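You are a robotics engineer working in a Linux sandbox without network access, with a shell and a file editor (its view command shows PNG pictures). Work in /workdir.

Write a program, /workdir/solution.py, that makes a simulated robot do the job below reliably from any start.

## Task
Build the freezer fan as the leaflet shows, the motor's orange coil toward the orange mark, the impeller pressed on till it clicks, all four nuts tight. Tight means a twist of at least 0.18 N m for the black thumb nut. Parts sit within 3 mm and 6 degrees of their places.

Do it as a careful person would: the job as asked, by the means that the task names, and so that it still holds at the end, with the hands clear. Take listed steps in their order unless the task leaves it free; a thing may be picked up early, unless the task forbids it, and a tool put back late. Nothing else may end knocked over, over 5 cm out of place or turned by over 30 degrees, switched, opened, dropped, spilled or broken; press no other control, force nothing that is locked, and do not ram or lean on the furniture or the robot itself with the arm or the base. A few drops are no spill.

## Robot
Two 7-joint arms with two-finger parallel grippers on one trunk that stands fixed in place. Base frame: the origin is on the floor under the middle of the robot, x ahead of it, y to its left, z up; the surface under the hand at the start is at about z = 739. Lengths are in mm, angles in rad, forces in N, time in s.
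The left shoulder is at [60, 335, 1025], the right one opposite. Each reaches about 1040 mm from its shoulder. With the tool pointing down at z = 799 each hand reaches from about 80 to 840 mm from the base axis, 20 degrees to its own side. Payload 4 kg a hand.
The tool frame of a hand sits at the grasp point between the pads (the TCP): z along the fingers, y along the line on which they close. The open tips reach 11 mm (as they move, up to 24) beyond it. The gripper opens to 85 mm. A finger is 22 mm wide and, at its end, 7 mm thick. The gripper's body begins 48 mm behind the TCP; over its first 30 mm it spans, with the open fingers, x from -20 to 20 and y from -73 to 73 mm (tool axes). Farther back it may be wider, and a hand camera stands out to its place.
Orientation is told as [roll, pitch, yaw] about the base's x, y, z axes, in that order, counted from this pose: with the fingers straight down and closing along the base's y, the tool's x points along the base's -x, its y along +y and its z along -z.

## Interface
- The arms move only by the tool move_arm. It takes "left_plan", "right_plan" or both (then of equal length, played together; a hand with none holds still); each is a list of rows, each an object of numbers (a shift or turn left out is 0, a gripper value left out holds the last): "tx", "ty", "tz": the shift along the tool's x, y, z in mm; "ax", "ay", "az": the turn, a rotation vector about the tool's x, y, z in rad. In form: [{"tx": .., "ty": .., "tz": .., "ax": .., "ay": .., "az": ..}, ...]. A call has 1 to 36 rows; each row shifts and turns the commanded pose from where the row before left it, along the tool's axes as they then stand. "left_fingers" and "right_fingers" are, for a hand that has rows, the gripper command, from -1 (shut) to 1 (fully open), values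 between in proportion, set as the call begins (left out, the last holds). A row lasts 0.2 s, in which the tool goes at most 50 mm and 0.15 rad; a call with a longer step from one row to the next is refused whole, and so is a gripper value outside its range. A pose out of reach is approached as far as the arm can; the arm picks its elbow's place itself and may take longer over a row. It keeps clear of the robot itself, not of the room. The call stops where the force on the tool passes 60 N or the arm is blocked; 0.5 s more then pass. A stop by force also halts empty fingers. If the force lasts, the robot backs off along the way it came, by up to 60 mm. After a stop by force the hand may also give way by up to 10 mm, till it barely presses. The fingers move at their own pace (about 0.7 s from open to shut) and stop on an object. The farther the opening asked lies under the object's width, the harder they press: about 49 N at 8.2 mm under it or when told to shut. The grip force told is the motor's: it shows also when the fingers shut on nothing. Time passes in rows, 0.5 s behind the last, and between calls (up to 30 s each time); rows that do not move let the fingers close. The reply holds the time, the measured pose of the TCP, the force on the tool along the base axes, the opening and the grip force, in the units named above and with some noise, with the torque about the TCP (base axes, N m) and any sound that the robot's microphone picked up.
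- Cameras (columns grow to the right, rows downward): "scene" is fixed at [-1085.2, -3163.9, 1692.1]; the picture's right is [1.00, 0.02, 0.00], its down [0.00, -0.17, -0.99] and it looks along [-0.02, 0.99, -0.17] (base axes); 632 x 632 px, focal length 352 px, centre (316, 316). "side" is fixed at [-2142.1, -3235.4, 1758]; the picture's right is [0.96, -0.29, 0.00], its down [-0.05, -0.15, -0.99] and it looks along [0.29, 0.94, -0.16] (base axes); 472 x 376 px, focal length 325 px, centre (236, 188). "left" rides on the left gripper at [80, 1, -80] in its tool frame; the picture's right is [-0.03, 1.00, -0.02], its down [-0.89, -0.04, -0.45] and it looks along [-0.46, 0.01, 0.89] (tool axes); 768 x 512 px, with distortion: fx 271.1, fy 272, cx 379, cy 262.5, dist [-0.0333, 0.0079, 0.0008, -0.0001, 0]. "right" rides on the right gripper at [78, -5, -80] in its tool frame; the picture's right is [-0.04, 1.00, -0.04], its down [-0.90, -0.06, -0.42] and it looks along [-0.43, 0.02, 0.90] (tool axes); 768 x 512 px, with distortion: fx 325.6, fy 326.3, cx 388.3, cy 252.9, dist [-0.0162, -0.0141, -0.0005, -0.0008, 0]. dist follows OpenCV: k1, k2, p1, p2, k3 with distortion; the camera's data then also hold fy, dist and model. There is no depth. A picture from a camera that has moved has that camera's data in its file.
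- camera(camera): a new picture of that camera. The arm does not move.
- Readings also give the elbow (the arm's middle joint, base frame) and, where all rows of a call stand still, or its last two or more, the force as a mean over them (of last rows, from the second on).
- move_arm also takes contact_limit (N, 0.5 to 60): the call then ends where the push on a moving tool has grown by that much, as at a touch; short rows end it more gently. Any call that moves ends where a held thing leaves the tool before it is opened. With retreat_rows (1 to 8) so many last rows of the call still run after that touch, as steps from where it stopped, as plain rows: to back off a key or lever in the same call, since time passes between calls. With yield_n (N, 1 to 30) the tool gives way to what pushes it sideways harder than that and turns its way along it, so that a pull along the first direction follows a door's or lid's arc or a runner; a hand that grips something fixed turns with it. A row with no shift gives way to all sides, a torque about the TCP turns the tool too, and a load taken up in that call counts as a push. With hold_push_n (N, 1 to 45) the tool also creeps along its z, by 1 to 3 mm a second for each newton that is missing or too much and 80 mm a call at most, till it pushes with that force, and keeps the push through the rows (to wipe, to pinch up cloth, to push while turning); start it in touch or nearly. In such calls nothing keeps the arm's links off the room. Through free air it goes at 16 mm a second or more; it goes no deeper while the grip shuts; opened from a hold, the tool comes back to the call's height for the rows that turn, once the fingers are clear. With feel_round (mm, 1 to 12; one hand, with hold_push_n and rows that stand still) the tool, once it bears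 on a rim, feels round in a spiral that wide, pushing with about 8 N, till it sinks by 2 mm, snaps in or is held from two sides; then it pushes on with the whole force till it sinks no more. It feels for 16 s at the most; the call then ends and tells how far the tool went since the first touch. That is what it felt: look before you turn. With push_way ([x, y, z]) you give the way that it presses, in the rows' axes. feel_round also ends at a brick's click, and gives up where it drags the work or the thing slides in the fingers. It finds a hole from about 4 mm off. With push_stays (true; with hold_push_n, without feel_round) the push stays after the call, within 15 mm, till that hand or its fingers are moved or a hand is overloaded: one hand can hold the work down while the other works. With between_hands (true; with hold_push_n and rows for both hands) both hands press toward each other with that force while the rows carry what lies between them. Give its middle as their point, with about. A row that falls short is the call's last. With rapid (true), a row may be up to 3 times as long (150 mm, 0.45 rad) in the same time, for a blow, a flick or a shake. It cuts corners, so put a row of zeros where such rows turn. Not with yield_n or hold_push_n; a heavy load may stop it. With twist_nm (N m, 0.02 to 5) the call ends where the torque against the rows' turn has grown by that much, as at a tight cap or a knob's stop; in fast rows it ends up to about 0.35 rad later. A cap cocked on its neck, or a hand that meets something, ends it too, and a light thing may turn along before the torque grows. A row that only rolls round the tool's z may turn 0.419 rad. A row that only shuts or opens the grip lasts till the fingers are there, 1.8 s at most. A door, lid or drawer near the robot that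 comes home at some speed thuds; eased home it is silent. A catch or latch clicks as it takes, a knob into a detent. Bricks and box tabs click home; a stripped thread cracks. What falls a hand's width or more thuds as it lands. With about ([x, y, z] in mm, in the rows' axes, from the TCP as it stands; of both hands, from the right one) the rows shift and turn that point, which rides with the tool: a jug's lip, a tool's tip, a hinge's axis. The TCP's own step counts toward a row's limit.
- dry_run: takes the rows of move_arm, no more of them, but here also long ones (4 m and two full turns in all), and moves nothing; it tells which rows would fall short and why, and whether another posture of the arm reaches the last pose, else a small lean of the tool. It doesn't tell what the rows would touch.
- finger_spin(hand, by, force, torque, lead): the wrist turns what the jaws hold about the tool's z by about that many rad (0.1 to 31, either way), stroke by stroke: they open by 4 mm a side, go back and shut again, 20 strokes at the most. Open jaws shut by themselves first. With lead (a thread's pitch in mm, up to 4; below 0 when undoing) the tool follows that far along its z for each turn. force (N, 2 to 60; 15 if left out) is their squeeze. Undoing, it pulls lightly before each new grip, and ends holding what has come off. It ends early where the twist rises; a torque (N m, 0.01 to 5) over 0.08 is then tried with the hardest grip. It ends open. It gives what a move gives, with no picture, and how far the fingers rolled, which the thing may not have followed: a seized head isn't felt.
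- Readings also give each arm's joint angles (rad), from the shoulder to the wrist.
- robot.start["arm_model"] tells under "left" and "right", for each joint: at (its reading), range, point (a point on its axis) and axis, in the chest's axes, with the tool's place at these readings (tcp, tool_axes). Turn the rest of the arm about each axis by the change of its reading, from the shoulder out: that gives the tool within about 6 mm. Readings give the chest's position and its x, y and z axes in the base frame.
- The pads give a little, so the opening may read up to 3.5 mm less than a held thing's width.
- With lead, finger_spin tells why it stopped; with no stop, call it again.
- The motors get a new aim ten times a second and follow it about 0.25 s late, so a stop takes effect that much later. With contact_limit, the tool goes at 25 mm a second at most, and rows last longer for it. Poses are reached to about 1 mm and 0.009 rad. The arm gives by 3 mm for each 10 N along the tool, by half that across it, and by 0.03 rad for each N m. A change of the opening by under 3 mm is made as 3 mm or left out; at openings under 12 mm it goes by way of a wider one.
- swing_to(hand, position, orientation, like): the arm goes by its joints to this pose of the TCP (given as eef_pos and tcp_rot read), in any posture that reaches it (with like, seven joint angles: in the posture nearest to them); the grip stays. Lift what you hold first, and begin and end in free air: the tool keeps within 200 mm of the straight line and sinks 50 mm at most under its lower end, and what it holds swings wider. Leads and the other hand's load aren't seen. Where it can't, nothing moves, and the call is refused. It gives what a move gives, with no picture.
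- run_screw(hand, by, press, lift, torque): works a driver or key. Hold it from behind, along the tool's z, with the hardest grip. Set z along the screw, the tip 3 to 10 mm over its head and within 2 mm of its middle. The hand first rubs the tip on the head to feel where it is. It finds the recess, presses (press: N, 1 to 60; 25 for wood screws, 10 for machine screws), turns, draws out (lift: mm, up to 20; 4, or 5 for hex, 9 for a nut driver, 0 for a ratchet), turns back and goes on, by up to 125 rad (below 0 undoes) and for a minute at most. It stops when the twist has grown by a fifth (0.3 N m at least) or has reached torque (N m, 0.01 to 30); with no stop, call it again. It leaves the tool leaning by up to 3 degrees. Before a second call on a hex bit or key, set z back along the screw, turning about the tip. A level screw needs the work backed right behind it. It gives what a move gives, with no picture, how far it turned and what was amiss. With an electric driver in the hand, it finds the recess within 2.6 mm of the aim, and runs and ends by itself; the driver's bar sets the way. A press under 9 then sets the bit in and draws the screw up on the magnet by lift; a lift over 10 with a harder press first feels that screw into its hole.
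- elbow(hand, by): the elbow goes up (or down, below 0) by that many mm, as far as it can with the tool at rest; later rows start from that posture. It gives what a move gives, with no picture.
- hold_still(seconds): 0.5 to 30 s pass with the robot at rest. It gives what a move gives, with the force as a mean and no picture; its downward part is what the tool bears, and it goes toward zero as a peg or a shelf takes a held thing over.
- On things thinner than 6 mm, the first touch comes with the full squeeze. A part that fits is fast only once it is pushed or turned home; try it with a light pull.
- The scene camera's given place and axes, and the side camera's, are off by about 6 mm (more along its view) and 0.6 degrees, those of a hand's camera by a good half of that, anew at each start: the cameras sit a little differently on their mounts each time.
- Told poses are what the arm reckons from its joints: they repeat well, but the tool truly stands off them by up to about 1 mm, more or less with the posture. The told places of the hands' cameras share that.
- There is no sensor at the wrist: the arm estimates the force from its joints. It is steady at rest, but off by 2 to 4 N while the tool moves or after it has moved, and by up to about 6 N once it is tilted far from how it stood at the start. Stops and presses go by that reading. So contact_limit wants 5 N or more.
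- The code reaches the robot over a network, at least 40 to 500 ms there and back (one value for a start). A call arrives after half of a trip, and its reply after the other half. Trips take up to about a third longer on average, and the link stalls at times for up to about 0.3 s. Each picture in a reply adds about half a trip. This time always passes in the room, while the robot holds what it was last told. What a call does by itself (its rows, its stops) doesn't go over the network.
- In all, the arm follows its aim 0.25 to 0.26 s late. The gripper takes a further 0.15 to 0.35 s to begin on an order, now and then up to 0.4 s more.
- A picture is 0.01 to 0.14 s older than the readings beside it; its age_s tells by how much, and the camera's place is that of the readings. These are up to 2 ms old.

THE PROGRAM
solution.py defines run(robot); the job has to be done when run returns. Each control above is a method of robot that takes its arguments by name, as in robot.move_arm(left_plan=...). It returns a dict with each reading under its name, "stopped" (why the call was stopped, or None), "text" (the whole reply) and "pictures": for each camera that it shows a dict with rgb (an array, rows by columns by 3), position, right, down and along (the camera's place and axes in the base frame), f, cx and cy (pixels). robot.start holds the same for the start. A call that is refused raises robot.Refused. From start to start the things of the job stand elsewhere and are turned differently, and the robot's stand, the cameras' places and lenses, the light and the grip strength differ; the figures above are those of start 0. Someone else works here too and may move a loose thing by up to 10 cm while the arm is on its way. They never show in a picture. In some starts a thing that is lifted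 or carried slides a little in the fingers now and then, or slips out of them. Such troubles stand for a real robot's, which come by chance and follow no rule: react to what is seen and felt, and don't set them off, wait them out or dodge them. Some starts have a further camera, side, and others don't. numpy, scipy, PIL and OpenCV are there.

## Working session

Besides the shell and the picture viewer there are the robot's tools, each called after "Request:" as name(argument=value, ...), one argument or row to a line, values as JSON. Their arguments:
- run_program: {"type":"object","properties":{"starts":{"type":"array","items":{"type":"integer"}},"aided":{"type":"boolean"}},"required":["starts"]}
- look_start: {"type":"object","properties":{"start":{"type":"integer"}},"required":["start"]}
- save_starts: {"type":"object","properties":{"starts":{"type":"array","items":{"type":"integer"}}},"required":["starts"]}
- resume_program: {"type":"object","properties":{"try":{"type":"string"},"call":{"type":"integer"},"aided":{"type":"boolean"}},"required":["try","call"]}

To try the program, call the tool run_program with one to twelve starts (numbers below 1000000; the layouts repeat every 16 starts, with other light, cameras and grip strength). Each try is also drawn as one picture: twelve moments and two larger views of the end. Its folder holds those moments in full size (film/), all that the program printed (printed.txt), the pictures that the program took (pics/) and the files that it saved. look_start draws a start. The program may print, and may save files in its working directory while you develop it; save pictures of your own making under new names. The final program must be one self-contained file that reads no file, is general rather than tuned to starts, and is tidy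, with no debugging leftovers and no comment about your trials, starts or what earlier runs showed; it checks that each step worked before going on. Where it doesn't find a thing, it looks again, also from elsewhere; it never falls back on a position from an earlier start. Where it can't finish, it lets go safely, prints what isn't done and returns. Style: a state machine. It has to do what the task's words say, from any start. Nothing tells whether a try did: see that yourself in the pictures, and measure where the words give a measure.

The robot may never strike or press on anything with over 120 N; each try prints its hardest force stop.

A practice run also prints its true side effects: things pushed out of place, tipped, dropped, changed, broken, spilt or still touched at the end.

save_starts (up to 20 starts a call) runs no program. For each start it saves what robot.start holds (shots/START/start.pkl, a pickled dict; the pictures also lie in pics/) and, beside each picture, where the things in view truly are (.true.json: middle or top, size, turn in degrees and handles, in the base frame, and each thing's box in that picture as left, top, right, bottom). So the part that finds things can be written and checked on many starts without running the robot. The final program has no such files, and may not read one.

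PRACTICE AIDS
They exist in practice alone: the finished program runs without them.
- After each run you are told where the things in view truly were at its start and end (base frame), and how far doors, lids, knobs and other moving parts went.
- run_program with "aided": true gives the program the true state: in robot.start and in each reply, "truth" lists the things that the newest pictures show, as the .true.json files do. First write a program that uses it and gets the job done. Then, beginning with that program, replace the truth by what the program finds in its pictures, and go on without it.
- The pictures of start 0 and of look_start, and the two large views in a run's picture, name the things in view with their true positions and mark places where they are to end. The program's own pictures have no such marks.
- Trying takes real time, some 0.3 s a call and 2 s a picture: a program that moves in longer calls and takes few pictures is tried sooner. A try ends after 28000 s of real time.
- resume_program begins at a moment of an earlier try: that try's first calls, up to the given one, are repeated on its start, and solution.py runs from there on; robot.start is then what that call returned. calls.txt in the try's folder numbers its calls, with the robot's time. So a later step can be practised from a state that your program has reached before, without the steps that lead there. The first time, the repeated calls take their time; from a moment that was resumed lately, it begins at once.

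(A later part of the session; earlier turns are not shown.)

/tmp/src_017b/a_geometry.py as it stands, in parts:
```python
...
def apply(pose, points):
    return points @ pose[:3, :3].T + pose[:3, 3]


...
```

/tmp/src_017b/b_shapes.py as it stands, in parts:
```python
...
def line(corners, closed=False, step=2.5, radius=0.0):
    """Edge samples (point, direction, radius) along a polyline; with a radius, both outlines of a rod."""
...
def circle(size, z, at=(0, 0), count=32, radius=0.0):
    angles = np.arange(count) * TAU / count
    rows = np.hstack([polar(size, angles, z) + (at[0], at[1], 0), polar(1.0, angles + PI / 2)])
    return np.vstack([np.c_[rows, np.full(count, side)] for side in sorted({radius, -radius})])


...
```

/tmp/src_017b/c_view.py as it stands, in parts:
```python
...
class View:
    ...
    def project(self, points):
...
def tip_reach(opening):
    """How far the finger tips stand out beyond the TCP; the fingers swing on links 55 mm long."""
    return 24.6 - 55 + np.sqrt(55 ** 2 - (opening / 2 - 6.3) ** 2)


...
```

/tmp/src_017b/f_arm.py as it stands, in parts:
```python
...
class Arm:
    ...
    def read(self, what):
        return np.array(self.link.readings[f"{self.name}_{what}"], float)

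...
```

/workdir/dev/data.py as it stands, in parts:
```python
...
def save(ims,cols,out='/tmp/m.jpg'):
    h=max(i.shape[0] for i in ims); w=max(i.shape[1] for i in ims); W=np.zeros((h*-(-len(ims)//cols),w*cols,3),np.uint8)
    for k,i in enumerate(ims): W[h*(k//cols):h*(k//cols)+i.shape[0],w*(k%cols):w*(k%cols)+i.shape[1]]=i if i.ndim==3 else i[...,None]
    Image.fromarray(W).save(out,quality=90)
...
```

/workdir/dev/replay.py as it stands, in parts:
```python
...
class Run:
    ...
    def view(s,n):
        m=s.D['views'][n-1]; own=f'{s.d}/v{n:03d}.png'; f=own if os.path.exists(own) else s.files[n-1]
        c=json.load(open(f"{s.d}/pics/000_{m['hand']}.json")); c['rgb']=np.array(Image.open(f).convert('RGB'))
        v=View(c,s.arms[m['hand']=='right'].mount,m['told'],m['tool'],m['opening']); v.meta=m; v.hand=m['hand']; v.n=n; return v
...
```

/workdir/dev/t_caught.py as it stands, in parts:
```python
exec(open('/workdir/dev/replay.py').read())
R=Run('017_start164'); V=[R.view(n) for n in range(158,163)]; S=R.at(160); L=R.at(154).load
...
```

View /tmp/m.jpg

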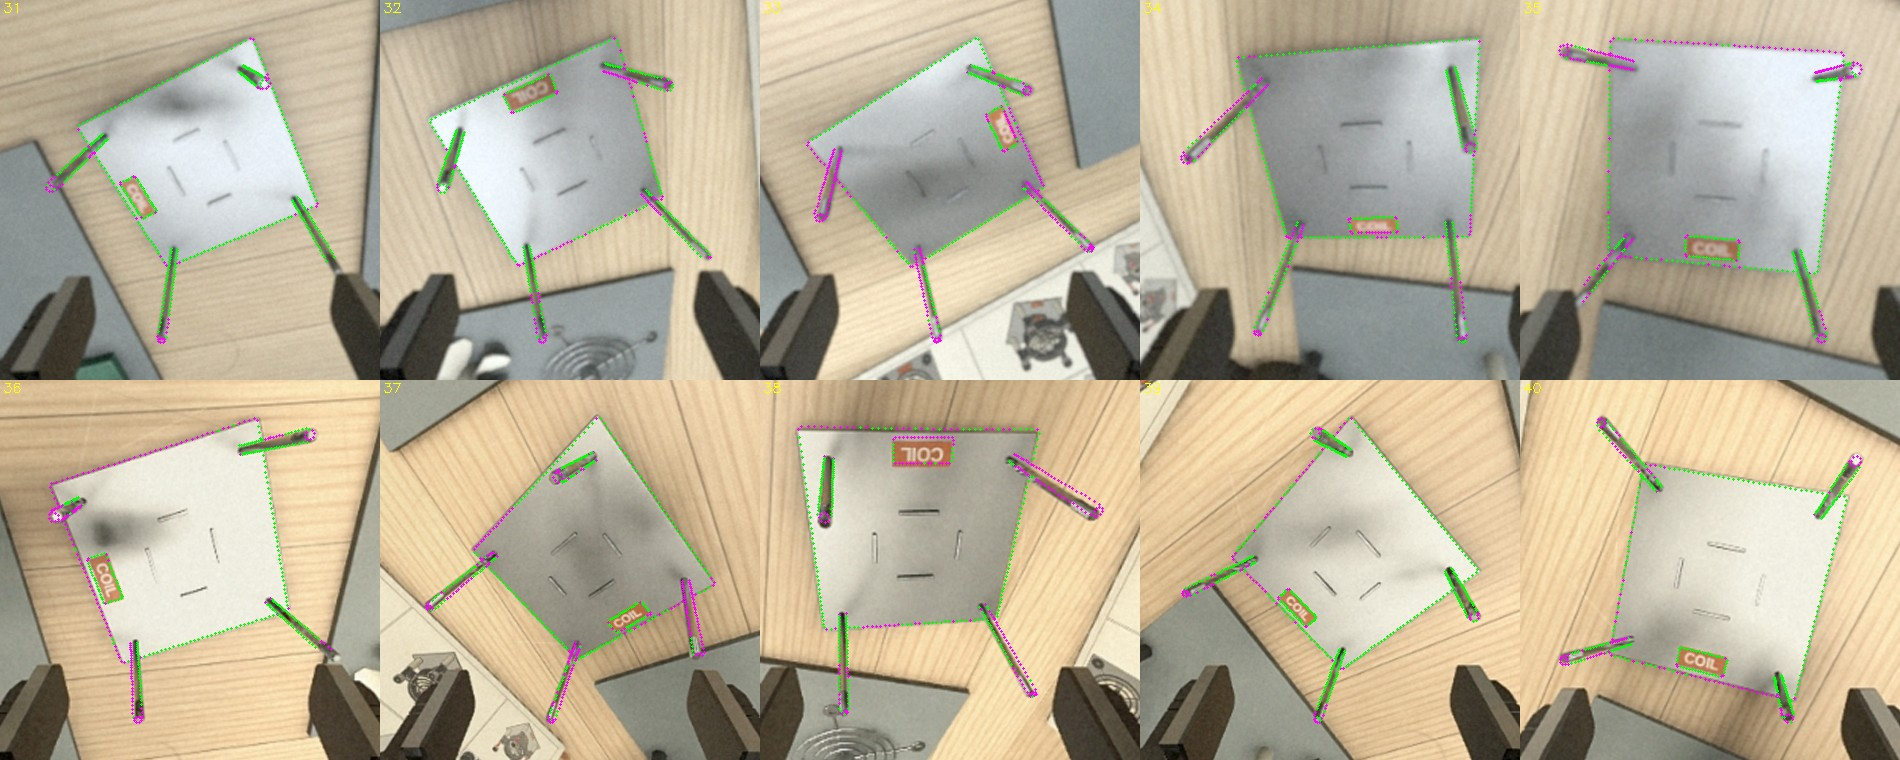

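```bash
cd /workdir && cat > /tmp/a.py <<'E'
exec(open('/workdir/dev/replay.py').read())
ims=[]
for d,n in (('179',36),('178',36),('177',36),('168',36),('179',31),('164',31)):
    R=Run('018_start'+d); v=R.view(n); w=v.opening; t=tip_reach(w)
    for s in (-1,1):
        P=np.vstack([line([(x,s*w/2,t-38),(x,s*w/2,t),(x,s*(w/2+7),t),(x,s*(w/2+7),t-38)],step=1.5)[:,:3] for x in (11,)]+[line([(11,s*w/2,t),(-11,s*w/2,t),(-11,s*w/2,t-38)],step=1.5)[:,:3]])
        uv=v.project(apply(v.tool,P)); c=v.project(apply(v.tool,np.array([2,s*(w/2+2),t-12]))); k=3.3*300/v.focal[0]; size=400
        M=np.array([[k,0,size/2-k*c[0]],[0,k,size/2-k*c[1]]]); im=cv2.warpAffine((255*(v.rgb/255)**.6).astype(np.uint8),M,(size,size),flags=cv2.INTER_CUBIC)
        for p in (uv-c)*k+size/2: cv2.circle(im,tuple(np.round(p).astype(int)),1,(0,255,0),-1)
        cv2.putText(im,f'{d} {v.hand} {w}',(3,12),0,.45,(255,0,0),1); ims.append(im)
save(ims,4)
E
python /tmp/a.py; sed -n '/^def line/,/^def circle/p' src/b_shapes.py
```

```text
def line(corners, closed=False, step=2.5, radius=0.0):
    """Edge samples (point, direction, radius) along a polyline; with a radius, both outlines of a rod."""
    corners = np.array(corners, float)
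    rows = []
    for a, b in list(zip(corners, np.roll(corners, -1, 0)))[:None if closed else -1]:
        count = max(1, round(float(norm(b - a)) / step))
        for share, side in itertools.product((np.arange(count) + 0.5) / count, sorted({radius, -radius})):
            rows.append([*(a + share * (b - a)), *unit(b - a), side])
    return np.array(rows)


def circle(size, z, at=(0, 0), count=32, radius=0.0):
```

View /tmp/m.jpg

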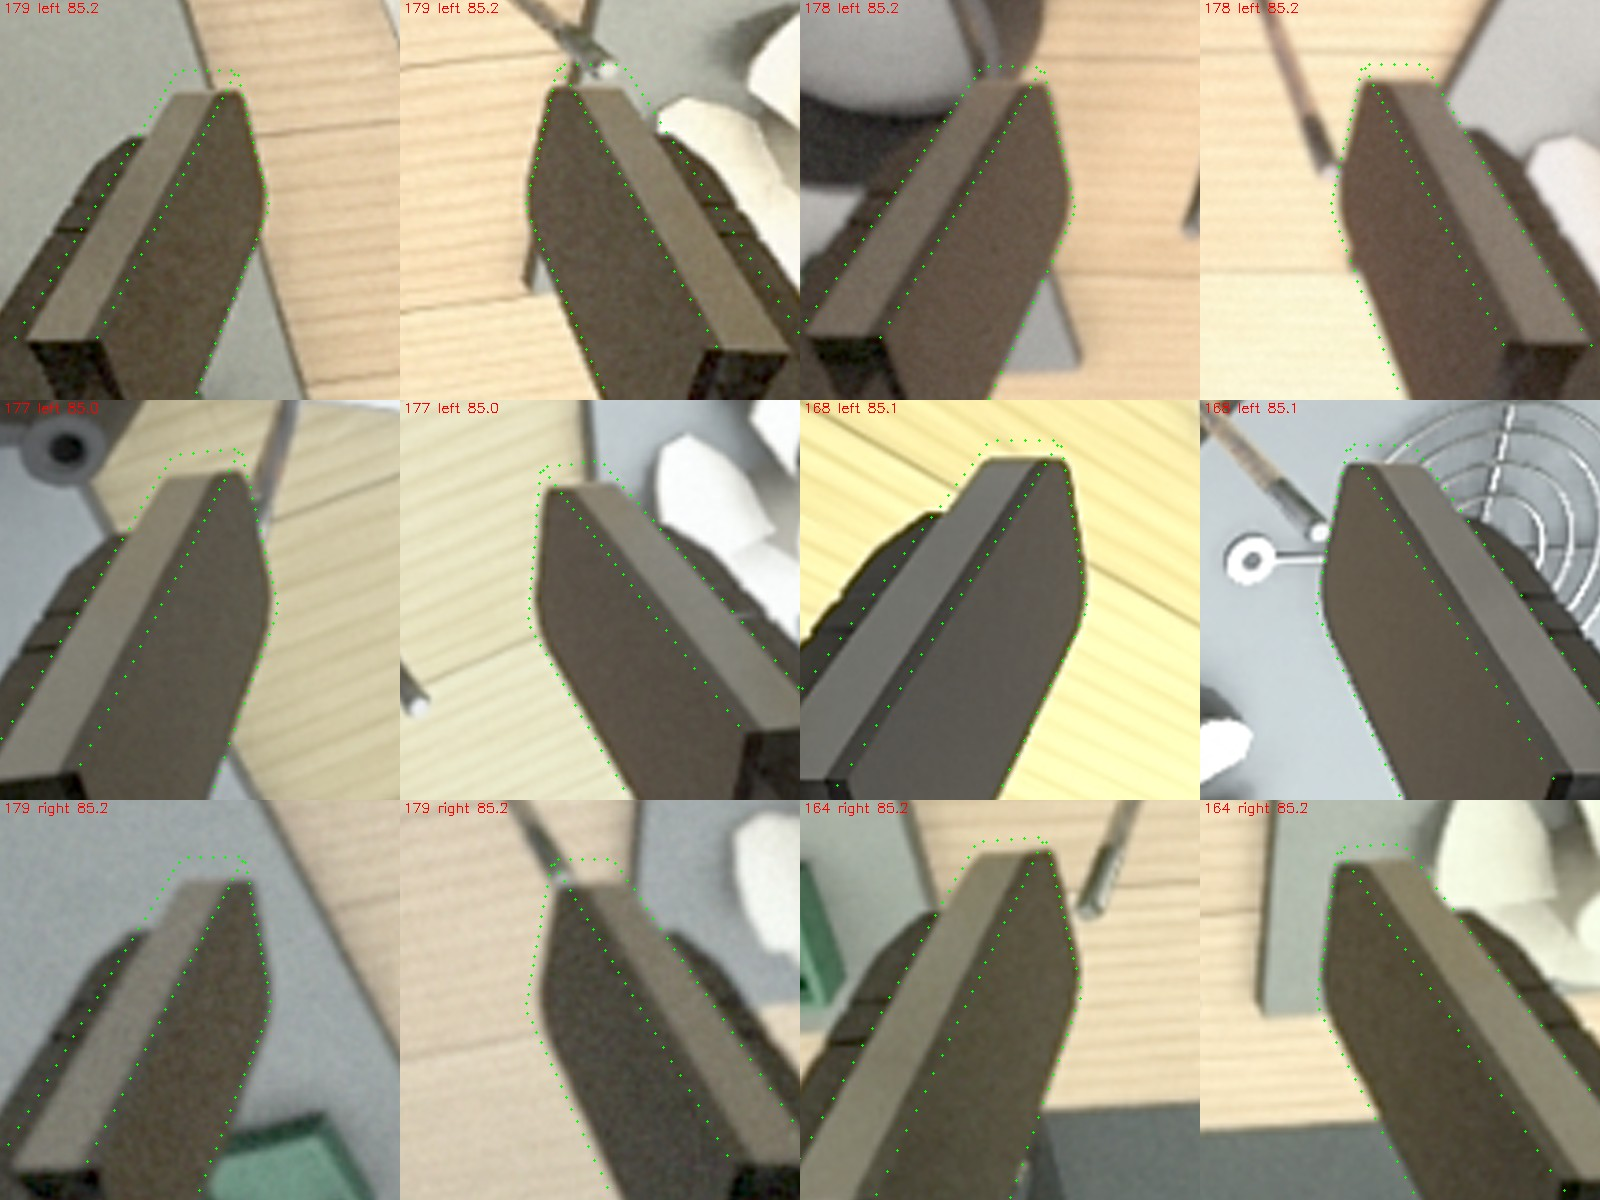

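```bash
cd /workdir && wc -l src/*.py && ls && ls runs 2>/dev/null | tail -20
```

```text
   125 src/a_geometry.py
   108 src/b_shapes.py
   129 src/c_view.py
   213 src/d_parts.py
    51 src/e1_stereo.py
    94 src/e2_fit.py
   108 src/e3_bench.py
   163 src/e4_find.py
   196 src/f_arm.py
   120 src/h_space.py
   134 src/i_grasp.py
   193 src/j_scene.py
   116 src/k_plans.py
   194 src/l_worker.py
   317 src/m_job.py
  2261 total
__pycache__
dev
pics
runs
shots
solution.py
src
start0
truth.py
017_start160
017_start164
017_start165
017_start167
017_start168
017_start169
017_start170
017_start171
017_start172
017_start174
018_start164
018_start165
018_start168
018_start171
018_start173
018_start177
018_start178
018_start179
018_start182
018_start191
```

```bash
cd /workdir && cat src/m_job.py
```

```text
# --------------------------------------------------------------------------------------------- job

ASIDES = ((0, 0), (0, 0), (-0.9, 0), (0.9, 0), (-0.4, 0.8), (-0.4, -0.8), (-1.8, 0), (0.5, 0.9), (0.5, -0.9), (1.8, 0),
          (-2.8, 0), (2.8, 0))
MOST_SLIDES = 8
PATIENCE = 14  # setbacks in a row after which the job is given up


class Job(Worker):
    """The state machine: each state is a method that does one step, checks it, and gives the next state."""

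    def __init__(self, robot):
        super().__init__(robot)
        self.part = None  # the part that is being dealt with, where it was last seen
        self.step = None
        self.slides = 0
        self.clicked = False
        self.snug, self.tight = [], []  # the nuts that are run down, and those that are tight

    def run(self):
        state = self.survey
        while state:
            try:
                state = state()
            except (Setback, ArithmeticError, LookupError, TypeError, ValueError, cv2.error) as setback:
                state = self.failed(f"{state.__name__}: {setback}")

    def done(self, news):
        print(news)
        self.part, self.setbacks = None, 0
        self.scene.mistaken.clear()
        return self.choose

    def failed(self, news):
        print(news)
        self.setbacks += 1
        return self.recover if self.setbacks < PATIENCE + 4 else self.report

    # Looking

    def survey(self):
        """Calibrates the cameras, maps the bench, and finds the plate and the parts."""
        for arm in self.arms:
            arm.unfold()
        views = self.overview()
        bench = self.map_bench(views)
        unknown = Terrain(np.full(MAP.shape, bench.level + STUD_TOP + 6), [bench.leaflet_cloud])
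        views += self.sweep(bench.level, unknown)
        bench, model = self.map_bench(views), plate_model().sized(0.96)
        plates = sightings(model, model.faces, views, bench.floor, bench.top, [])
        if not plates:
            raise Setback("the base plate was not found")
        plates = fit_with_mounts(plates, views)
        close = [view for arm in self.arms[::-1] for view in self.views_of(plates[0].middle + 25 * Z, 250, 5, arm, unknown)]
        plate = marked_side(*fit_with_mounts(plates, views + close), close)
        for arm in self.arms:
            self.true_heights(arm, plate, close, unknown)
        plate = fit(plate, close, LOOSE)
        bench.level = plate.pose[2, 3]
        self.scene = Scene(bench, plate)
        self.scene.take_stock(views, bench.top & ~footprint([plate]))
        return self.done(f"base plate and {len(self.scene.loose)} parts found")

    def choose(self):
        """Decides what comes next."""
        scene = self.scene
        if len(self.tight) == len(NUTS):
            return self.retire
        beyond = overreach(studs_of(scene.plate), self.arms, np.inf if self.slides or scene.fitted else CROSSING)
        if beyond > (8 if scene.fitted else 0) and self.slides < MOST_SLIDES:
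            return self.slide
        if IMPELLER in scene.fitted and not self.clicked:
            return self.click
        if not scene.due:
            return self.run_down if len(self.snug) < len(NUTS) else self.tighten
        self.part = next((part for part in scene.loose if part.model.name == scene.due[0].kind), None)
        return self.inspect if self.part else self.search

    def search(self):
        """Looks over the whole bench again; if the part that is due is not there, the fan is searched next."""
        scene, kind = self.scene, self.scene.due[0].kind
        scene.take_stock(self.sweep(scene.bench.level, scene.overhead()), scene.bench.top)
        if not any(part.model.name == kind for part in scene.loose):
            scene.mistaken.clear()
            self.part = scene.seat(scene.due[self.setbacks % len(scene.due)]._replace(height=STUD_TOP + 5))
            raise Setback(f"no {kind} was found")
        return self.choose

    def search_near(self):
        """Looks around the place where a part was last seen; it may also have slid home or caught on something."""
        scene, lost = self.scene, self.part
        spot, self.part = np.array([*lost.middle[:2], scene.bench.level + 20]), None
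        views = self.views_of(spot, 290, 5)
        if norm(spot - scene.plate.middle) < 120:
            for self.step in scene.due:
                if scene.seated(self.step, views):
                    return self.check
        if scene.missing(lost.model.name) and (part := caught(lost, views, scene.others(), scene.bench.level)):
            scene.loose.insert(0, part)
        scene.take_stock(views, scene.bench.top & (norm(MAP.points(spot[2]) - spot) < 190))
        return self.choose

    def inspect(self):
        """Measures the chosen part from close by."""
        scene, part = self.scene, self.part
        found = scene.identify(part, self.views_of(part.middle, 155 + part.model.radius / 2, 3))
        scene.loose.remove(part)
        if not found:
            scene.mistaken.append(part)
            raise Setback(f"the {part.model.name} is not where it was seen")
        for step in scene.due:
            if step.kind == found.model.name and scene.sits(step, found):
                scene.record(step, found)
                return self.done(f"{step.kind} fitted")
        scene.loose.append(found)
        self.part = found
        return self.plan

    # Moving a part

    def plan(self):
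        """Works out the grip; if a neighbour leaves no room for any, that one is moved first."""
        scene, part = self.scene, self.part
        self.carry = plan_carry(scene, part, self.arms, self.whims(part.model))
        if self.carry:
            return self.pick
        crowd = [other for other in scene.loose if other is not part and gap_between(part, other) < 35]
        if not crowd or self.setbacks >= PATIENCE:
            raise Setback(f"there is no way to grip the {part.model.name}")
        self.setbacks += 1
        self.part = min(crowd, key=lambda other: gap_between(part, other) + self.chance.uniform(0, 25))
        return self.inspect

    def pick(self):
        """Goes over the part, sees that it is still there, and grips it."""
        carry, arm = self.carry, self.carry.arm
        part, others = Part(self.part.model, carry.origin), self.scene.others(self.part)
        self.hover(arm, carry.tool_at(carry.origin), carry.width + SLACK)
        views = [arm.look()]
        seen = fit(part, views, SLID, others)
        if support(seen, views, others) < SEEN * 0.85 ** (1 + self.setbacks) or norm(seen.middle - part.middle) > 4:
            raise Setback(f"the {part.model.name} is not under the hand")
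        carry.origin = seen.pose
        self.grip(arm, carry.tool_at(carry.origin), carry.width)
        carry.load = carry.load.moved(pose_of((seen.middle - carry.held.middle) @ arm.pose[:3, :3] * (1, 0, 1)))
        self.scene.loose.remove(self.part)
        return self.bring if carry.to_seat else self.set_down

    def set_down(self):
        """Lays the part on a free spot."""
        self.scene.loose.insert(0, self.lay_down(self.carry.target))
        self.part = None
        return self.choose

    def bring(self):
        """Carries the part over its seat and lines it up by sight, from afar and from close by."""
        scene, carry, arm = self.scene, self.carry, self.carry.arm
        self.step = min(scene.due, key=lambda step: norm(scene.seat(step).pose[:2, 3] - carry.target[:2, 3]))
        entry = self.step.entry * carry.load.model.scale
        travel(arm, carry.tool_at(carry.target, entry + 30), scene.overhead(), carry.load)
        if self.line_up():
            arm.move(carry.tool_at(carry.target, entry + 10), step=8)
            if self.line_up():
                return self.insert
        raise Setback("the fan is not where it was")

    def insert(self):
        """Lowers the part till it is home, and lets it go; where it lands on a rim, it is tried a little aside."""
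        carry, arm, step = self.carry, self.carry.arm, self.step
        entry, self.link.sounds = step.entry * carry.load.model.scale, ""
        for aside in ASIDES:
            for force in (0, 0, 14, 22):
                self.lower(step, aside, force)
                if carry.way_left < step.play or "snap" in self.link.sounds:
                    self.part = self.release()
                    return self.check
                if carry.way_left > entry - 5 or step in NUTS:
                    break
            else:
                raise Setback(f"the {step.kind} sticks on its way down")
            arm.move(raised(arm.aim, entry + 8 - carry.way_left), step=5)
            self.line_up()
        raise Setback(f"the {step.kind} does not go on")

    def check(self):
        """Sees whether the part sits in its place."""
        scene, step = self.scene, self.step
        part = scene.seated(step, self.find_fan(scene.seat(step).middle))
        if not part:
            self.part = self.part or scene.seat(step)
            scene.loose.insert(0, self.part)
            raise Setback(f"the {step.kind} does not sit in its place")
        scene.record(step, part)
        return self.done(f"{step.kind} fitted")

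    # Working on the fan

    def slide(self):
        """Pulls the fan nearer: by the plate's ribs, by a stud or by the guard's hub."""
        scene = self.scene
        self.slides += 1
        carry = plan_slide(scene, nearer_place(scene, self.arms, 10 + 8 * self.slides), self.whims)
        if not carry:
            raise Setback("the fan cannot be pulled nearer")
        arm = carry.arm
        self.hover(arm, carry.tool_at(carry.origin), carry.width + SLACK)
        self.grip(arm, self.see_fan(arm) @ carry.tool_at(carry.origin), carry.width)
        start = arm.pose
        arm.feel(at_height(carry.tool_at(carry.target), arm.aim[2, 3]), limit=20)
        scene.plate = scene.plate.moved(arm.pose @ inverse(start))
        arm.fingers(carry.width + SLACK)
        self.find_fan(scene.plate.middle + 50 * Z)
        if overreach(studs_of(scene.plate), self.arms) > 0:
            raise Setback("the fan is still too far off")
        return self.done("fan pulled within reach")

    def click(self):
        """Presses on the impeller's hub with the shut fingers, ever harder, till it clicks."""
        scene = self.scene
        if "snap" not in self.link.sounds:
            impeller = scene.placed(IMPELLER)
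            arm, tool = plan_poke(apply(impeller.pose, Z * impeller.model.cloud[:, 2].max()), self.arms)
            self.hover(arm, tool, 0)
            tool = self.see_fan(arm) @ tool
            arm.move(raised(tool, 8), step=8)
            if arm.feel(raised(tool, -3)) > 6:
                raise Setback("something is in the way over the impeller")
            for force in (20, 32, 45):
                if "snap" not in self.link.sounds:
                    arm.press(force)
            arm.move(raised(tool, 20), step=10)
        if "snap" not in self.link.sounds:
            raise Setback("the impeller did not click")
        self.clicked = True
        scene.record(IMPELLER, scene.seated(IMPELLER, self.find_fan(scene.seat(IMPELLER).middle)) or scene.placed(IMPELLER))
        return self.done("impeller clicked")

    def next_nut(self, finished):
        left = [step for step in NUTS[::2] + NUTS[1::2] if step not in finished]
        return left[self.setbacks % len(left)]

    def make_room(self):
        """Has the fan moved, as the two hands cannot both get at it."""
        if self.slides >= MOST_SLIDES:
            raise Setback("the hands have no room at a nut")
        return self.slide

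    def run_down(self):
        """Spins a nut down onto the guard."""
        step = self.next_nut(self.snug)
        if not (hands := plan_tightening(self.scene, step, self.arms)):
            return self.make_room
        self.take_nuts(step, *hands)
        stopped = self.spin(hands[0], self.scene.gap_under(step))
        gap = self.leave_nuts(step, *hands[:2])
        if gap > 2.5 or not stopped:
            raise Setback(f"a nut is still loose, {gap:.1f} mm over the guard")
        self.snug.append(step)
        print("nut run down")
        return self.choose

    def tighten(self):
        """Twists a nut tight."""
        step = self.next_nut(self.tight)
        if not (hands := plan_tightening(self.scene, step, self.arms)):
            return self.make_room
        self.take_nuts(step, *hands)
        twist = self.twist_tight(*hands[:2])
        self.leave_nuts(step, *hands[:2])
        if twist < TWIST_ASKED + 0.03:
            self.snug.remove(step)
            raise Setback(f"a nut has borne only {twist:.2f} N m")
        self.tight.append(step)
        return self.done(f"nut tightened with about {twist:.2f} N m")

    # Starting over, and ending

    def recover(self):
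        """Puts back what is held, frees the hands, and finds out what has changed."""
        for arm in self.arms:
            if arm.strained and self.scene and (self.carry or arm.read("grasp_force") < 2):
                self.unbend(arm)
        if self.carry and self.part not in self.scene.loose:
            self.part = self.carry.held
            if self.carry.arm.grips(self.carry.width):
                self.part = self.lay_down(self.carry.origin)
                self.scene.loose.append(self.part)
        self.carry = None
        for arm in self.arms:
            if arm.read("grasp_force") > 2:
                arm.fingers(arm.opening + SLACK)
        if not self.scene:
            return self.survey if self.setbacks < 4 else self.report
        if not any(arm.parked for arm in self.arms):
            self.park(min(self.arms, key=lambda arm: lean_of(arm.pose)))
        if self.setbacks > PATIENCE:
            return self.retire
        self.find_fan(self.scene.plate.middle + 50 * Z)
        if self.part and self.part not in self.scene.loose:
            return self.search_near
        return self.search if self.scene.due and self.setbacks % 3 == 0 else self.choose

    def retire(self):
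        """Takes the hands clear."""
        for arm in self.arms:
            self.park(arm)
        return self.report

    def report(self):
        """Says what is not done."""
        left = [f"{step.kind} not fitted" for step in STEPS if not self.scene or step not in self.scene.fitted]
        left += ["impeller not clicked"] * (not self.clicked) + ["nut not tight"] * (len(NUTS) - len(self.tight))
        print("Not done: " + ", ".join(f"{n} x {what}" for what, n in Counter(left).items()) if left else "The fan is built.")


def run(robot):
    Job(robot).run()
```

```bash
cd /workdir && cat src/l_worker.py src/j_scene.py
```

```text
# ------------------------------------------------------------------------------------------ skills

# For the left arm, mirrored for the right: the hand's x, y and roll for the first looks, and the spots seen next.
HIGH_LOOKS = ((420, 300, 0.9), (600, 380, 0), (620, 130, -1.2), (560, 40, 1.5), (420, 100, 2.2), (400, 280, 2.3))
LOW_LOOKS = ((430, 450), (600, 450), (770, 450), (770, 270), (600, 270), (430, 270), (430, 90), (600, 90), (770, 90))
PITCH = 1.0
TWIST_ASKED, TWIST_AIMED = 0.18, 0.32


class Worker:
    """The skills that the job's states are made of."""

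    def __init__(self, robot):
        self.link = Link(robot)
        self.arms = [Arm(self.link, name) for name in ("left", "right")]
        self.chance = np.random.default_rng(0)
        self.scene = None
        self.carry = None  # how a part is being moved
        self.setbacks = 0  # since the last step that worked

    def jitter(self, size):
        return self.chance.uniform(-size, size, 3) * (1, 1, 0)

    def whims(self, model):
        """Further costs of the holds: the arm at work is preferred, and setbacks lead to other choices."""
        unrest, count = 0.25 * np.clip(self.setbacks - 1, 0, 4), len(holds_of(model).costs)
        return {arm: 0.4 * arm.parked + unrest * (self.chance.random(count) + 2 * self.chance.random()) for arm in self.arms}

    def park(self, arm, terrain=None):
        if not arm.parked:
            travel(arm, arm.home, terrain or self.scene.overhead())
            if norm(arm.read("elbow") - arm.home_elbow) > 40:
                arm.swing_to(arm.home, arm.home_joints)

    def use(self, arm, terrain=None):
        """Gets the other arm out of this one's way."""
        self.park(self.arms[arm is self.arms[0]], terrain)

    def views_of(self, point, distance, count, arm=None, terrain=None):
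        """Pictures of a point from several sides."""
        arm = arm or min(self.arms, key=lambda each: norm(each.shoulder - point) + 100 * each.parked)
        views, terrain = [], terrain or self.scene.overhead()
        self.use(arm, terrain)
        while len(views) < count and (pose := outlook(arm, point, distance, terrain, views)) is not None:
            travel(arm, pose, terrain, opening=WIDE_OPEN)
            views.append(arm.look())
        return views

    def overview(self):
        """Pictures from high over the bench, where nothing can be in the way."""
        views = []
        for arm in self.arms:
            for x, y, roll in HIGH_LOOKS:
                arm.move(arm.stance((x, arm.side * y, 1060) + self.jitter(10), PI + arm.side * roll))
                views.append(arm.look())
            arm.move(arm.home)
        return views

    def sweep(self, level, terrain):
        """Nearer pictures of the whole bench, from other places each time."""
        return [view for arm in self.arms for x, y in LOW_LOOKS
                for view in self.views_of((x, arm.side * y, level + 15) + self.jitter(30), 300, 1, arm, terrain)]

    def map_bench(self, views):
        """Calibrates the cameras and maps the bench; beside the robot the left arm keeps in, away from the cupboard."""
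        points = np.vstack([calibrate([view for view in views if view.mount is arm.mount]) for arm in self.arms])
        bench = Bench(views, points, np.median(points[points[:, 2] < 775, 2]) - BOARD)
        self.arms[0].room = bench.front + 20, MAP.points(0)[bench.boards][:, 1].max(initial=360) + 80
        return bench

    def true_heights(self, arm, plate, views, terrain):
        """Touches the top of a stud, and so corrects the heights that this arm's camera gives."""
        plate = fit(plate, [view for view in views if view.mount is arm.mount], LOOSE)
        top = min(studs_of(plate, STUD_TOP), key=lambda stud: norm(stud - arm.shoulder))
        tool = plan_poke(top, [arm])[1]
        self.use(arm, terrain)
        travel(arm, raised(tool, 25), terrain, opening=0)
        arm.move(raised(tool, 10), step=8)
        higher = arm.feel(raised(tool, -6)) - 6 - 2 * np.tan(lean_of(tool))
        if abs(higher) < 4.5:
            arm.mount.error = pose_of(-higher * arm.camera[2, :3]) @ arm.mount.error

    def find_fan(self, point):
        """Looks at a point of the fan, and from farther off if the fan has been moved; gives the pictures."""
        views = self.views_of(point, 200, 2 + bool(self.setbacks))
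        if not self.scene.track(views):
            views = self.views_of(self.scene.plate.middle + 50 * Z, 280, 4)
            if not self.scene.trace(views):
                raise Setback("the fan was not found")
        return views

    def see_fan(self, arm):
        """How the fan has moved since it was last seen, as this hand's camera shows it."""
        before = self.scene.plate.pose
        if not self.scene.track([arm.look()]):
            raise Setback("the fan is not where it was")
        return self.scene.plate.pose @ inverse(before)

    def hover(self, arm, tool, opening):
        """Brings the hand over a pose, just clear of all that stands there."""
        self.use(arm)
        lift = self.scene.terrain().depth(tool[None], hand_cloud(round(opening)), 12)[0]
        travel(arm, raised(tool, max(lift, 0) + 12), self.scene.overhead(), opening=opening)

    def grip(self, arm, tool, width):
        """Comes down by touch from over a pose, and closes on a thing of that width."""
        arm.move(at_height(tool, arm.aim[2, 3]), step=5)
        if arm.feel(tool) > 1.5:
            raise Setback("the hand met something on its way down")
        arm.fingers(max(width - SQUEEZE, 0))
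        if not arm.grips(width):
            raise Setback(f"the fingers closed to {arm.opening:.1f} mm on a width of {width:.1f} mm")

    def unbend(self, arm):
        """Frees an arm that has run into a joint's end."""
        arm.play(arm.route(arm.aim, eased(arm, raised(arm.aim, 40), 80), 20.0))
        if arm.strained > 2:
            arm.swing_to(arm.home, arm.home_joints)

    def line_up(self):
        """Measures the load and the fan in one picture, and tells whether the fan was seen."""
        scene, carry = self.scene, self.carry
        if not carry.arm.grips(carry.width):
            raise Setback(f"the {carry.load.model.name} left the fingers")
        view, before = carry.arm.look(), scene.plate.pose
        seen = scene.track([view], [carry.held])
        carry.target = scene.plate.pose @ inverse(before) @ carry.target
        carry.load = in_hand(carry.load, view, scene.others())
        return seen

    def lower(self, step, aside, force):
        """Lowers the load by touch, shifted so far aside; once it is on its guide, it is pressed with that force."""
        carry, arm = self.carry, self.carry.arm
        entry, shift = step.entry * carry.load.model.scale, pose_of(turn(Z * yaw_of(arm.aim)) @ (*aside, 0))
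        if carry.way_left > entry:
            arm.move(shift @ carry.tool_at(carry.target, entry + 4), step=8)
        arm.feel(shift @ carry.tool_at(carry.target, entry - 12 if carry.way_left > entry > 30 else -1 - step.play), gently=20)
        if 10 < carry.way_left < entry - 8:
            self.line_up()
            arm.feel(shift @ carry.tool_at(carry.target, -1 - step.play))
        if force and step.play < carry.way_left < entry - 5:
            arm.press(force)
        if abs(carry.way_left) > step.play:
            self.line_up()

    def release(self):
        """Opens the fingers, and gives the part as it stands."""
        part = self.carry.held
        self.carry.arm.fingers(self.carry.width + SLACK)
        self.carry = None
        return part

    def lay_down(self, pose):
        """Sets the load down by touch and lets it go."""
        carry, arm = self.carry, self.carry.arm
        travel(arm, eased(arm, carry.tool_at(pose, 25)), self.scene.overhead(), carry.load)
        carry.load = in_hand(carry.load, arm.look(), [])
        arm.move(eased(arm, carry.tool_at(pose, 15)), step=8)
        arm.feel(raised(arm.aim, -21), limit=5.5)
        return self.release()

    def take_nuts(self, step, spinner, holder, hold):
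        """One hand steadies the fan by another nut, and the other takes this step's nut from above."""
        scene, width = self.scene, self.scene.models["nut"].pinches[0][2]
        self.hover(holder, hold, width + SLACK)
        self.grip(holder, self.see_fan(holder) @ hold, width)
        travel(spinner, raised(over_nut(spinner, scene.seat(step)), 25), scene.overhead(), opening=width + SLACK)
        self.see_fan(spinner)
        self.grip(spinner, over_nut(spinner, scene.on_stud(step)), width)

    def leave_nuts(self, step, spinner, holder):
        """Lets go of the fan, and gives the gap that is left under this step's nut."""
        width = self.scene.models["nut"].pinches[0][2]
        for arm in (spinner, holder):
            arm.fingers(width + SLACK)
        self.park(spinner)
        return self.scene.measure_nut(step, self.find_fan(self.scene.seat(step).middle))

    def spin(self, spinner, gap):
        """Spins a nut down its thread, and tells whether the twist rose by the time that the gap must be closed."""
        return any("twist" in str(spinner.control("finger_spin", by=2 * TAU, lead=PITCH, torque=0.3)["stopped"])
                   for _ in np.arange(0, gap + 4, 2 * PITCH))

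    def twist_tight(self, spinner, holder):
        """Twists the gripped nut on in small steps, and gives the twist that the resting hand bears for it at last."""
        axis = spinner.aim[:3, 3]
        spinner.fingers(0)
        slack, twists = holder.twist_about(axis), [0.0]
        while len(twists) < 10 and np.mean(twists[-2:]) < TWIST_AIMED:
            spinner.play([spinner.aim @ spun(angle) for angle in (0.07, 0.14)])
            twists.append(slack - holder.twist_about(axis))
        return np.mean(twists[-2:])


# ------------------------------------------------------------------------------------------- scene

# A step names a seat in the plate's frame; `entry` is how far over the seat the part first meets what guides it,
# and `play` how far over or under the seat it may come to rest.
Step = namedtuple("Step", "kind at height entry play", defaults=[1.8])

CUSHION = Step("cushion", (0, 0), PLATE_TOP, 3.5)
MOTOR = Step("motor", (0, 0), 10.9, 10.0)
RING = Step("drip ring", (0, 0), 48.6, 29.3)
IMPELLER = Step("impeller", (0, 0), 61.4, 16.5, 2.6)
SPACERS = [Step("spacer", tuple(at), PLATE_TOP, 107.2) for at in STUDS.tolist()]
SHROUD = Step("shroud", (0, 0), 56.9, 57.2)
GUARD = Step("guard", (0, 0), 93.7, 20.4)
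NUTS = [Step("nut", tuple(at), 103.2, 10.9, 4.0) for at in STUDS.tolist()]
STEPS = [CUSHION, MOTOR, RING, IMPELLER, *SPACERS, SHROUD, GUARD, *NUTS]
KIT = (shroud_model, guard_model, impeller_model, motor_model, cushion_model, ring_model, nut_model, spacer_model)

GUARD_EYE_TOP = 96.6


def footprint(parts):
    mask = np.zeros(MAP.shape, np.uint8)
    for part in parts:
        mask[MAP.index(part.cloud)] = 1
    return cv2.dilate(mask, disc(2)) > 0


def room_in(mask):
    """For each cell, how far it is to the edge of the mask."""
    return MAP.cell * ndimage.distance_transform_edt(mask)


def marked_side(plate, views):
    """The plate, turned so that its orange mark lies where the model has it."""
    spots = np.array([(MARK[0] + x, MARK[1] + y, PLATE_TOP) for x in range(-18, 19, 3) for y in (-6, -3, 0, 3, 6)])
    poses, tints, oranges = plate.pose @ plate.model.turns, [view.tint("orange") for view in views], []
    for pose in poses:
        points = apply(pose, spots * plate.model.scale)
        oranges.append(np.concatenate([sample(tint, view.project(points)[None])[0, view.shows(points)]
                                       for view, tint in zip(views, tints)]).mean())
    second, best = np.argsort(oranges)[-2:]
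    if not oranges[best] > oranges[second] + 0.1:
        raise Setback("the orange mark was not seen")
    return Part(plate.model, poses[best])


class Scene:
    """What is known of the bench: the plate with the parts fitted so far, and the loose parts."""

    def __init__(self, bench, plate):
        self.bench, self.plate = bench, plate
        self.models = {model.name: model for model in (make().sized(plate.model.scale) for make in KIT)}
        self.fitted = {}  # for each step done, its part in the plate's frame
        self.fan = plate.model  # the plate and those parts as one model
        self.loose = []
        self.mistaken = []  # sightings that a closer look did not bear out

    @property
    def due(self):
        """The steps of which one comes next."""
        left = [step for step in STEPS if step not in self.fitted]
        return [step for step in left if step.kind == left[0].kind]

    def missing(self, kind):
        return (sum(step.kind == kind and step not in self.fitted for step in STEPS)
                - sum(part.model.name == kind for part in self.loose))

    def placed(self, step):
        return self.fitted[step].moved(self.plate.pose)

    def others(self, but=None):
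        """All parts but one, which is given as itself or by its step."""
        fitted = [self.placed(step) for step in self.fitted if step is not but]
        return [part for part in (self.plate, *fitted, *self.loose) if part is not but]

    def seat(self, step):
        """The part as it should sit; the ring and the impeller go where the motor's shaft really is."""
        spot = np.multiply((*step.at, step.height), self.plate.model.scale)
        if step in (RING, IMPELLER):
            spot[:2] = apply(self.fitted[MOTOR].pose, Z * SHAFT_TOP)[:2]
        return Part(self.models[step.kind], self.plate.pose @ pose_of(spot))

    def on_stud(self, step):
        """A nut as far down as it was last seen, and right on its stud's axis."""
        return Part(self.models[step.kind], at_height(self.seat(step).pose, self.placed(step).pose[2, 3]))

    def record(self, step, part):
        self.fitted[step] = part.moved(inverse(self.plate.pose))
        self.fan = joined([Part(self.plate.model, pose_of()), *self.fitted.values()])

    def terrain(self, but=None, lowered=0.0):
        floor = cv2.dilate(self.bench.floor, disc(1)) - lowered
        return Terrain(floor, [self.bench.leaflet_cloud, *(part.cloud for part in self.others(but))])

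    def overhead(self):
        """A terrain for travel: any loose part may stand anywhere, and the fan counts as a block."""
        tallest = max([self.models[step.kind].cloud[:, 2].max() for step in STEPS if step not in self.fitted], default=0)
        roof = apply(self.plate.pose, block(80, 80, STUD_TOP, STUD_TOP + 3).sized(self.plate.model.scale).cloud(4.0))
        return Terrain(np.full(MAP.shape, self.bench.level + BOARD + max(tallest, 30)), [self.bench.leaflet_cloud, roof])

    def floor(self):
        """A map of the levels that a loose part can lie on, the fan's own tops among them."""
        tops = self.bench.floor
        for part in (self.plate, *(self.placed(step) for step in (MOTOR, GUARD) if step in self.fitted)):
            np.maximum.at(tops, MAP.index(part.cloud), np.float32(part.cloud[:, 2]))
        return cv2.morphologyEx(cv2.morphologyEx(tops, cv2.MORPH_CLOSE, disc(3)), cv2.MORPH_OPEN, disc(5))

    def track(self, views, hiding=()):
        """Brings the fan's place up to date, and tells whether the pictures show it there."""
        start = pose_of((*self.plate.pose[:2, 3], self.bench.level), turn(Z * yaw_of(self.plate.pose)))
        others = [*self.loose, *hiding]
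        fan = fit(Part(self.fan, start), views, SLID, others)
        score = support(fan, views, others)
        if score < SEEN + 0.1:
            fan, score = refit(Part(self.fan, start), views, others, SLID)
        if score > SEEN - 0.05:
            self.plate = Part(self.plate.model, fan.pose)
        return score > SEEN - 0.05

    def trace(self, views):
        """Finds the fan again after it has been moved some way."""
        across = np.arange(-120, 121, 3.0)
        shifts = list(itertools.product(across, across, [0]))
        guesses = [fit(best_match([Part(self.fan, self.plate.pose @ spun(yaw))], shifts, views), views, SLID)
                   for yaw in np.linspace(-0.76, 0.76, 39)]
        self.plate = Part(self.plate.model, max(guesses, key=lambda guess: support(guess, views)).pose)
        return self.track(views)

    def identify(self, part, views):
        """What close views show of a part near where it was thought to be, on whichever face; or None."""
        others, floor = self.others(part), self.floor()
        spot = np.array([*part.middle[:2], floor[MAP.index(part.middle)]])
        guesses = [part, *(lay_near(part.model, rest, spot, views, floor) for rest in part.model.faces)]
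        best, score = max((refit(guess, views, others) for guess in guesses), key=lambda pair: likelihood(pair[0], views, others))
        return levelled(best, views, others) if score > SEEN else None

    def sits(self, step, part):
        """Whether a part is on a step's seat."""
        offs = inverse(self.seat(step).pose) @ part.pose @ part.model.turns
        off = offs[norm(rotvec_of(offs)).argmin()]
        turned = tilt_of(off) if part.model.fold > 4 else norm(rotvec_of(off))
        return norm(off[:2, 3]) < 2.5 and abs(off[2, 3]) < step.play + 0.7 and turned < 0.09

    def seated(self, step, views):
        """The part that the views show on a step's seat, or None."""
        guess, others = self.seat(step), self.others(step)
        if step is IMPELLER:
            guess = best_match([Part(guess.model, guess.pose @ spun(yaw)) for yaw in np.arange(0, TAU / 5, 0.02)], [(0, 0, 0)], views)
        part, score = refit(guess, views, others, RESTING)
        part = levelled(part, views, others)
        return part if score > SEEN - 0.04 and self.sits(step, part) else None

    def gap_under(self, step):
        """The gap between a nut and the guard, as it was last seen."""
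        return self.fitted[step].pose[2, 3] - GUARD_EYE_TOP * self.plate.model.scale

    def measure_nut(self, step, views):
        """Records how a nut sits on its stud, and gives the gap under it."""
        down, others = self.seat(step._replace(height=GUARD_EYE_TOP)), self.others(step)
        fits = [fit(down.moved(pose_of(Z * gap)), views, LEVEL, others, widest=1.5) for gap in range(10)]
        self.record(step, max(fits, key=lambda nut: support(nut, views, others)))
        return self.gap_under(step)

    def take_stock(self, views, region):
        """Forgets the loose parts that are gone from a region, and looks there for all that are missing."""
        again = [self.seen_again(part, views) if region[MAP.index(part.middle)] else part for part in self.loose]
        self.loose, floor = list(filter(None, again)), self.floor()
        for kind, model in self.models.items():
            if count := self.missing(kind):
                taken = footprint([*self.loose, *(part for part in self.mistaken if part.model is model)])
                self.loose += sightings(model, model.faces, views, floor, region & ~taken, self.others(), count)
        self.loose.sort(key=lambda part: part.upright)

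    def seen_again(self, part, views):
        """The part where the views show it, near its old place; or None if it is gone."""
        near, others = best_views(views, part.middle), self.others(part)
        part = fit(part, near, RESTING, others)
        return part if not near or support(part, near, others) > SEEN - 0.1 else None

    def free_spots(self, part, count=3):
        """Level spots with room around them, where a part can be set down and either hand can take it up again."""
        cells, floor = MAP.points(0), self.bench.floor
        clear = hull(self.bench.boards) & self.bench.top & ~footprint(self.others(part))
        spare = room_in(clear & self.bench.boards) + room_in(clear & ~self.bench.boards) - part.model.radius
        cost = np.where(spare > 3, norm(cells[..., :2] - (480, 0)) / 100 - np.minimum(spare, 45) / 10, np.inf)
        spots = []
        while len(spots) < count and np.isfinite(cost.min()):
            best = np.unravel_index(cost.argmin(), MAP.shape)
            spots.append(cells[best] + Z * floor[best])
            cost[norm(cells - cells[best]) < 110] = np.inf
        return spots
```

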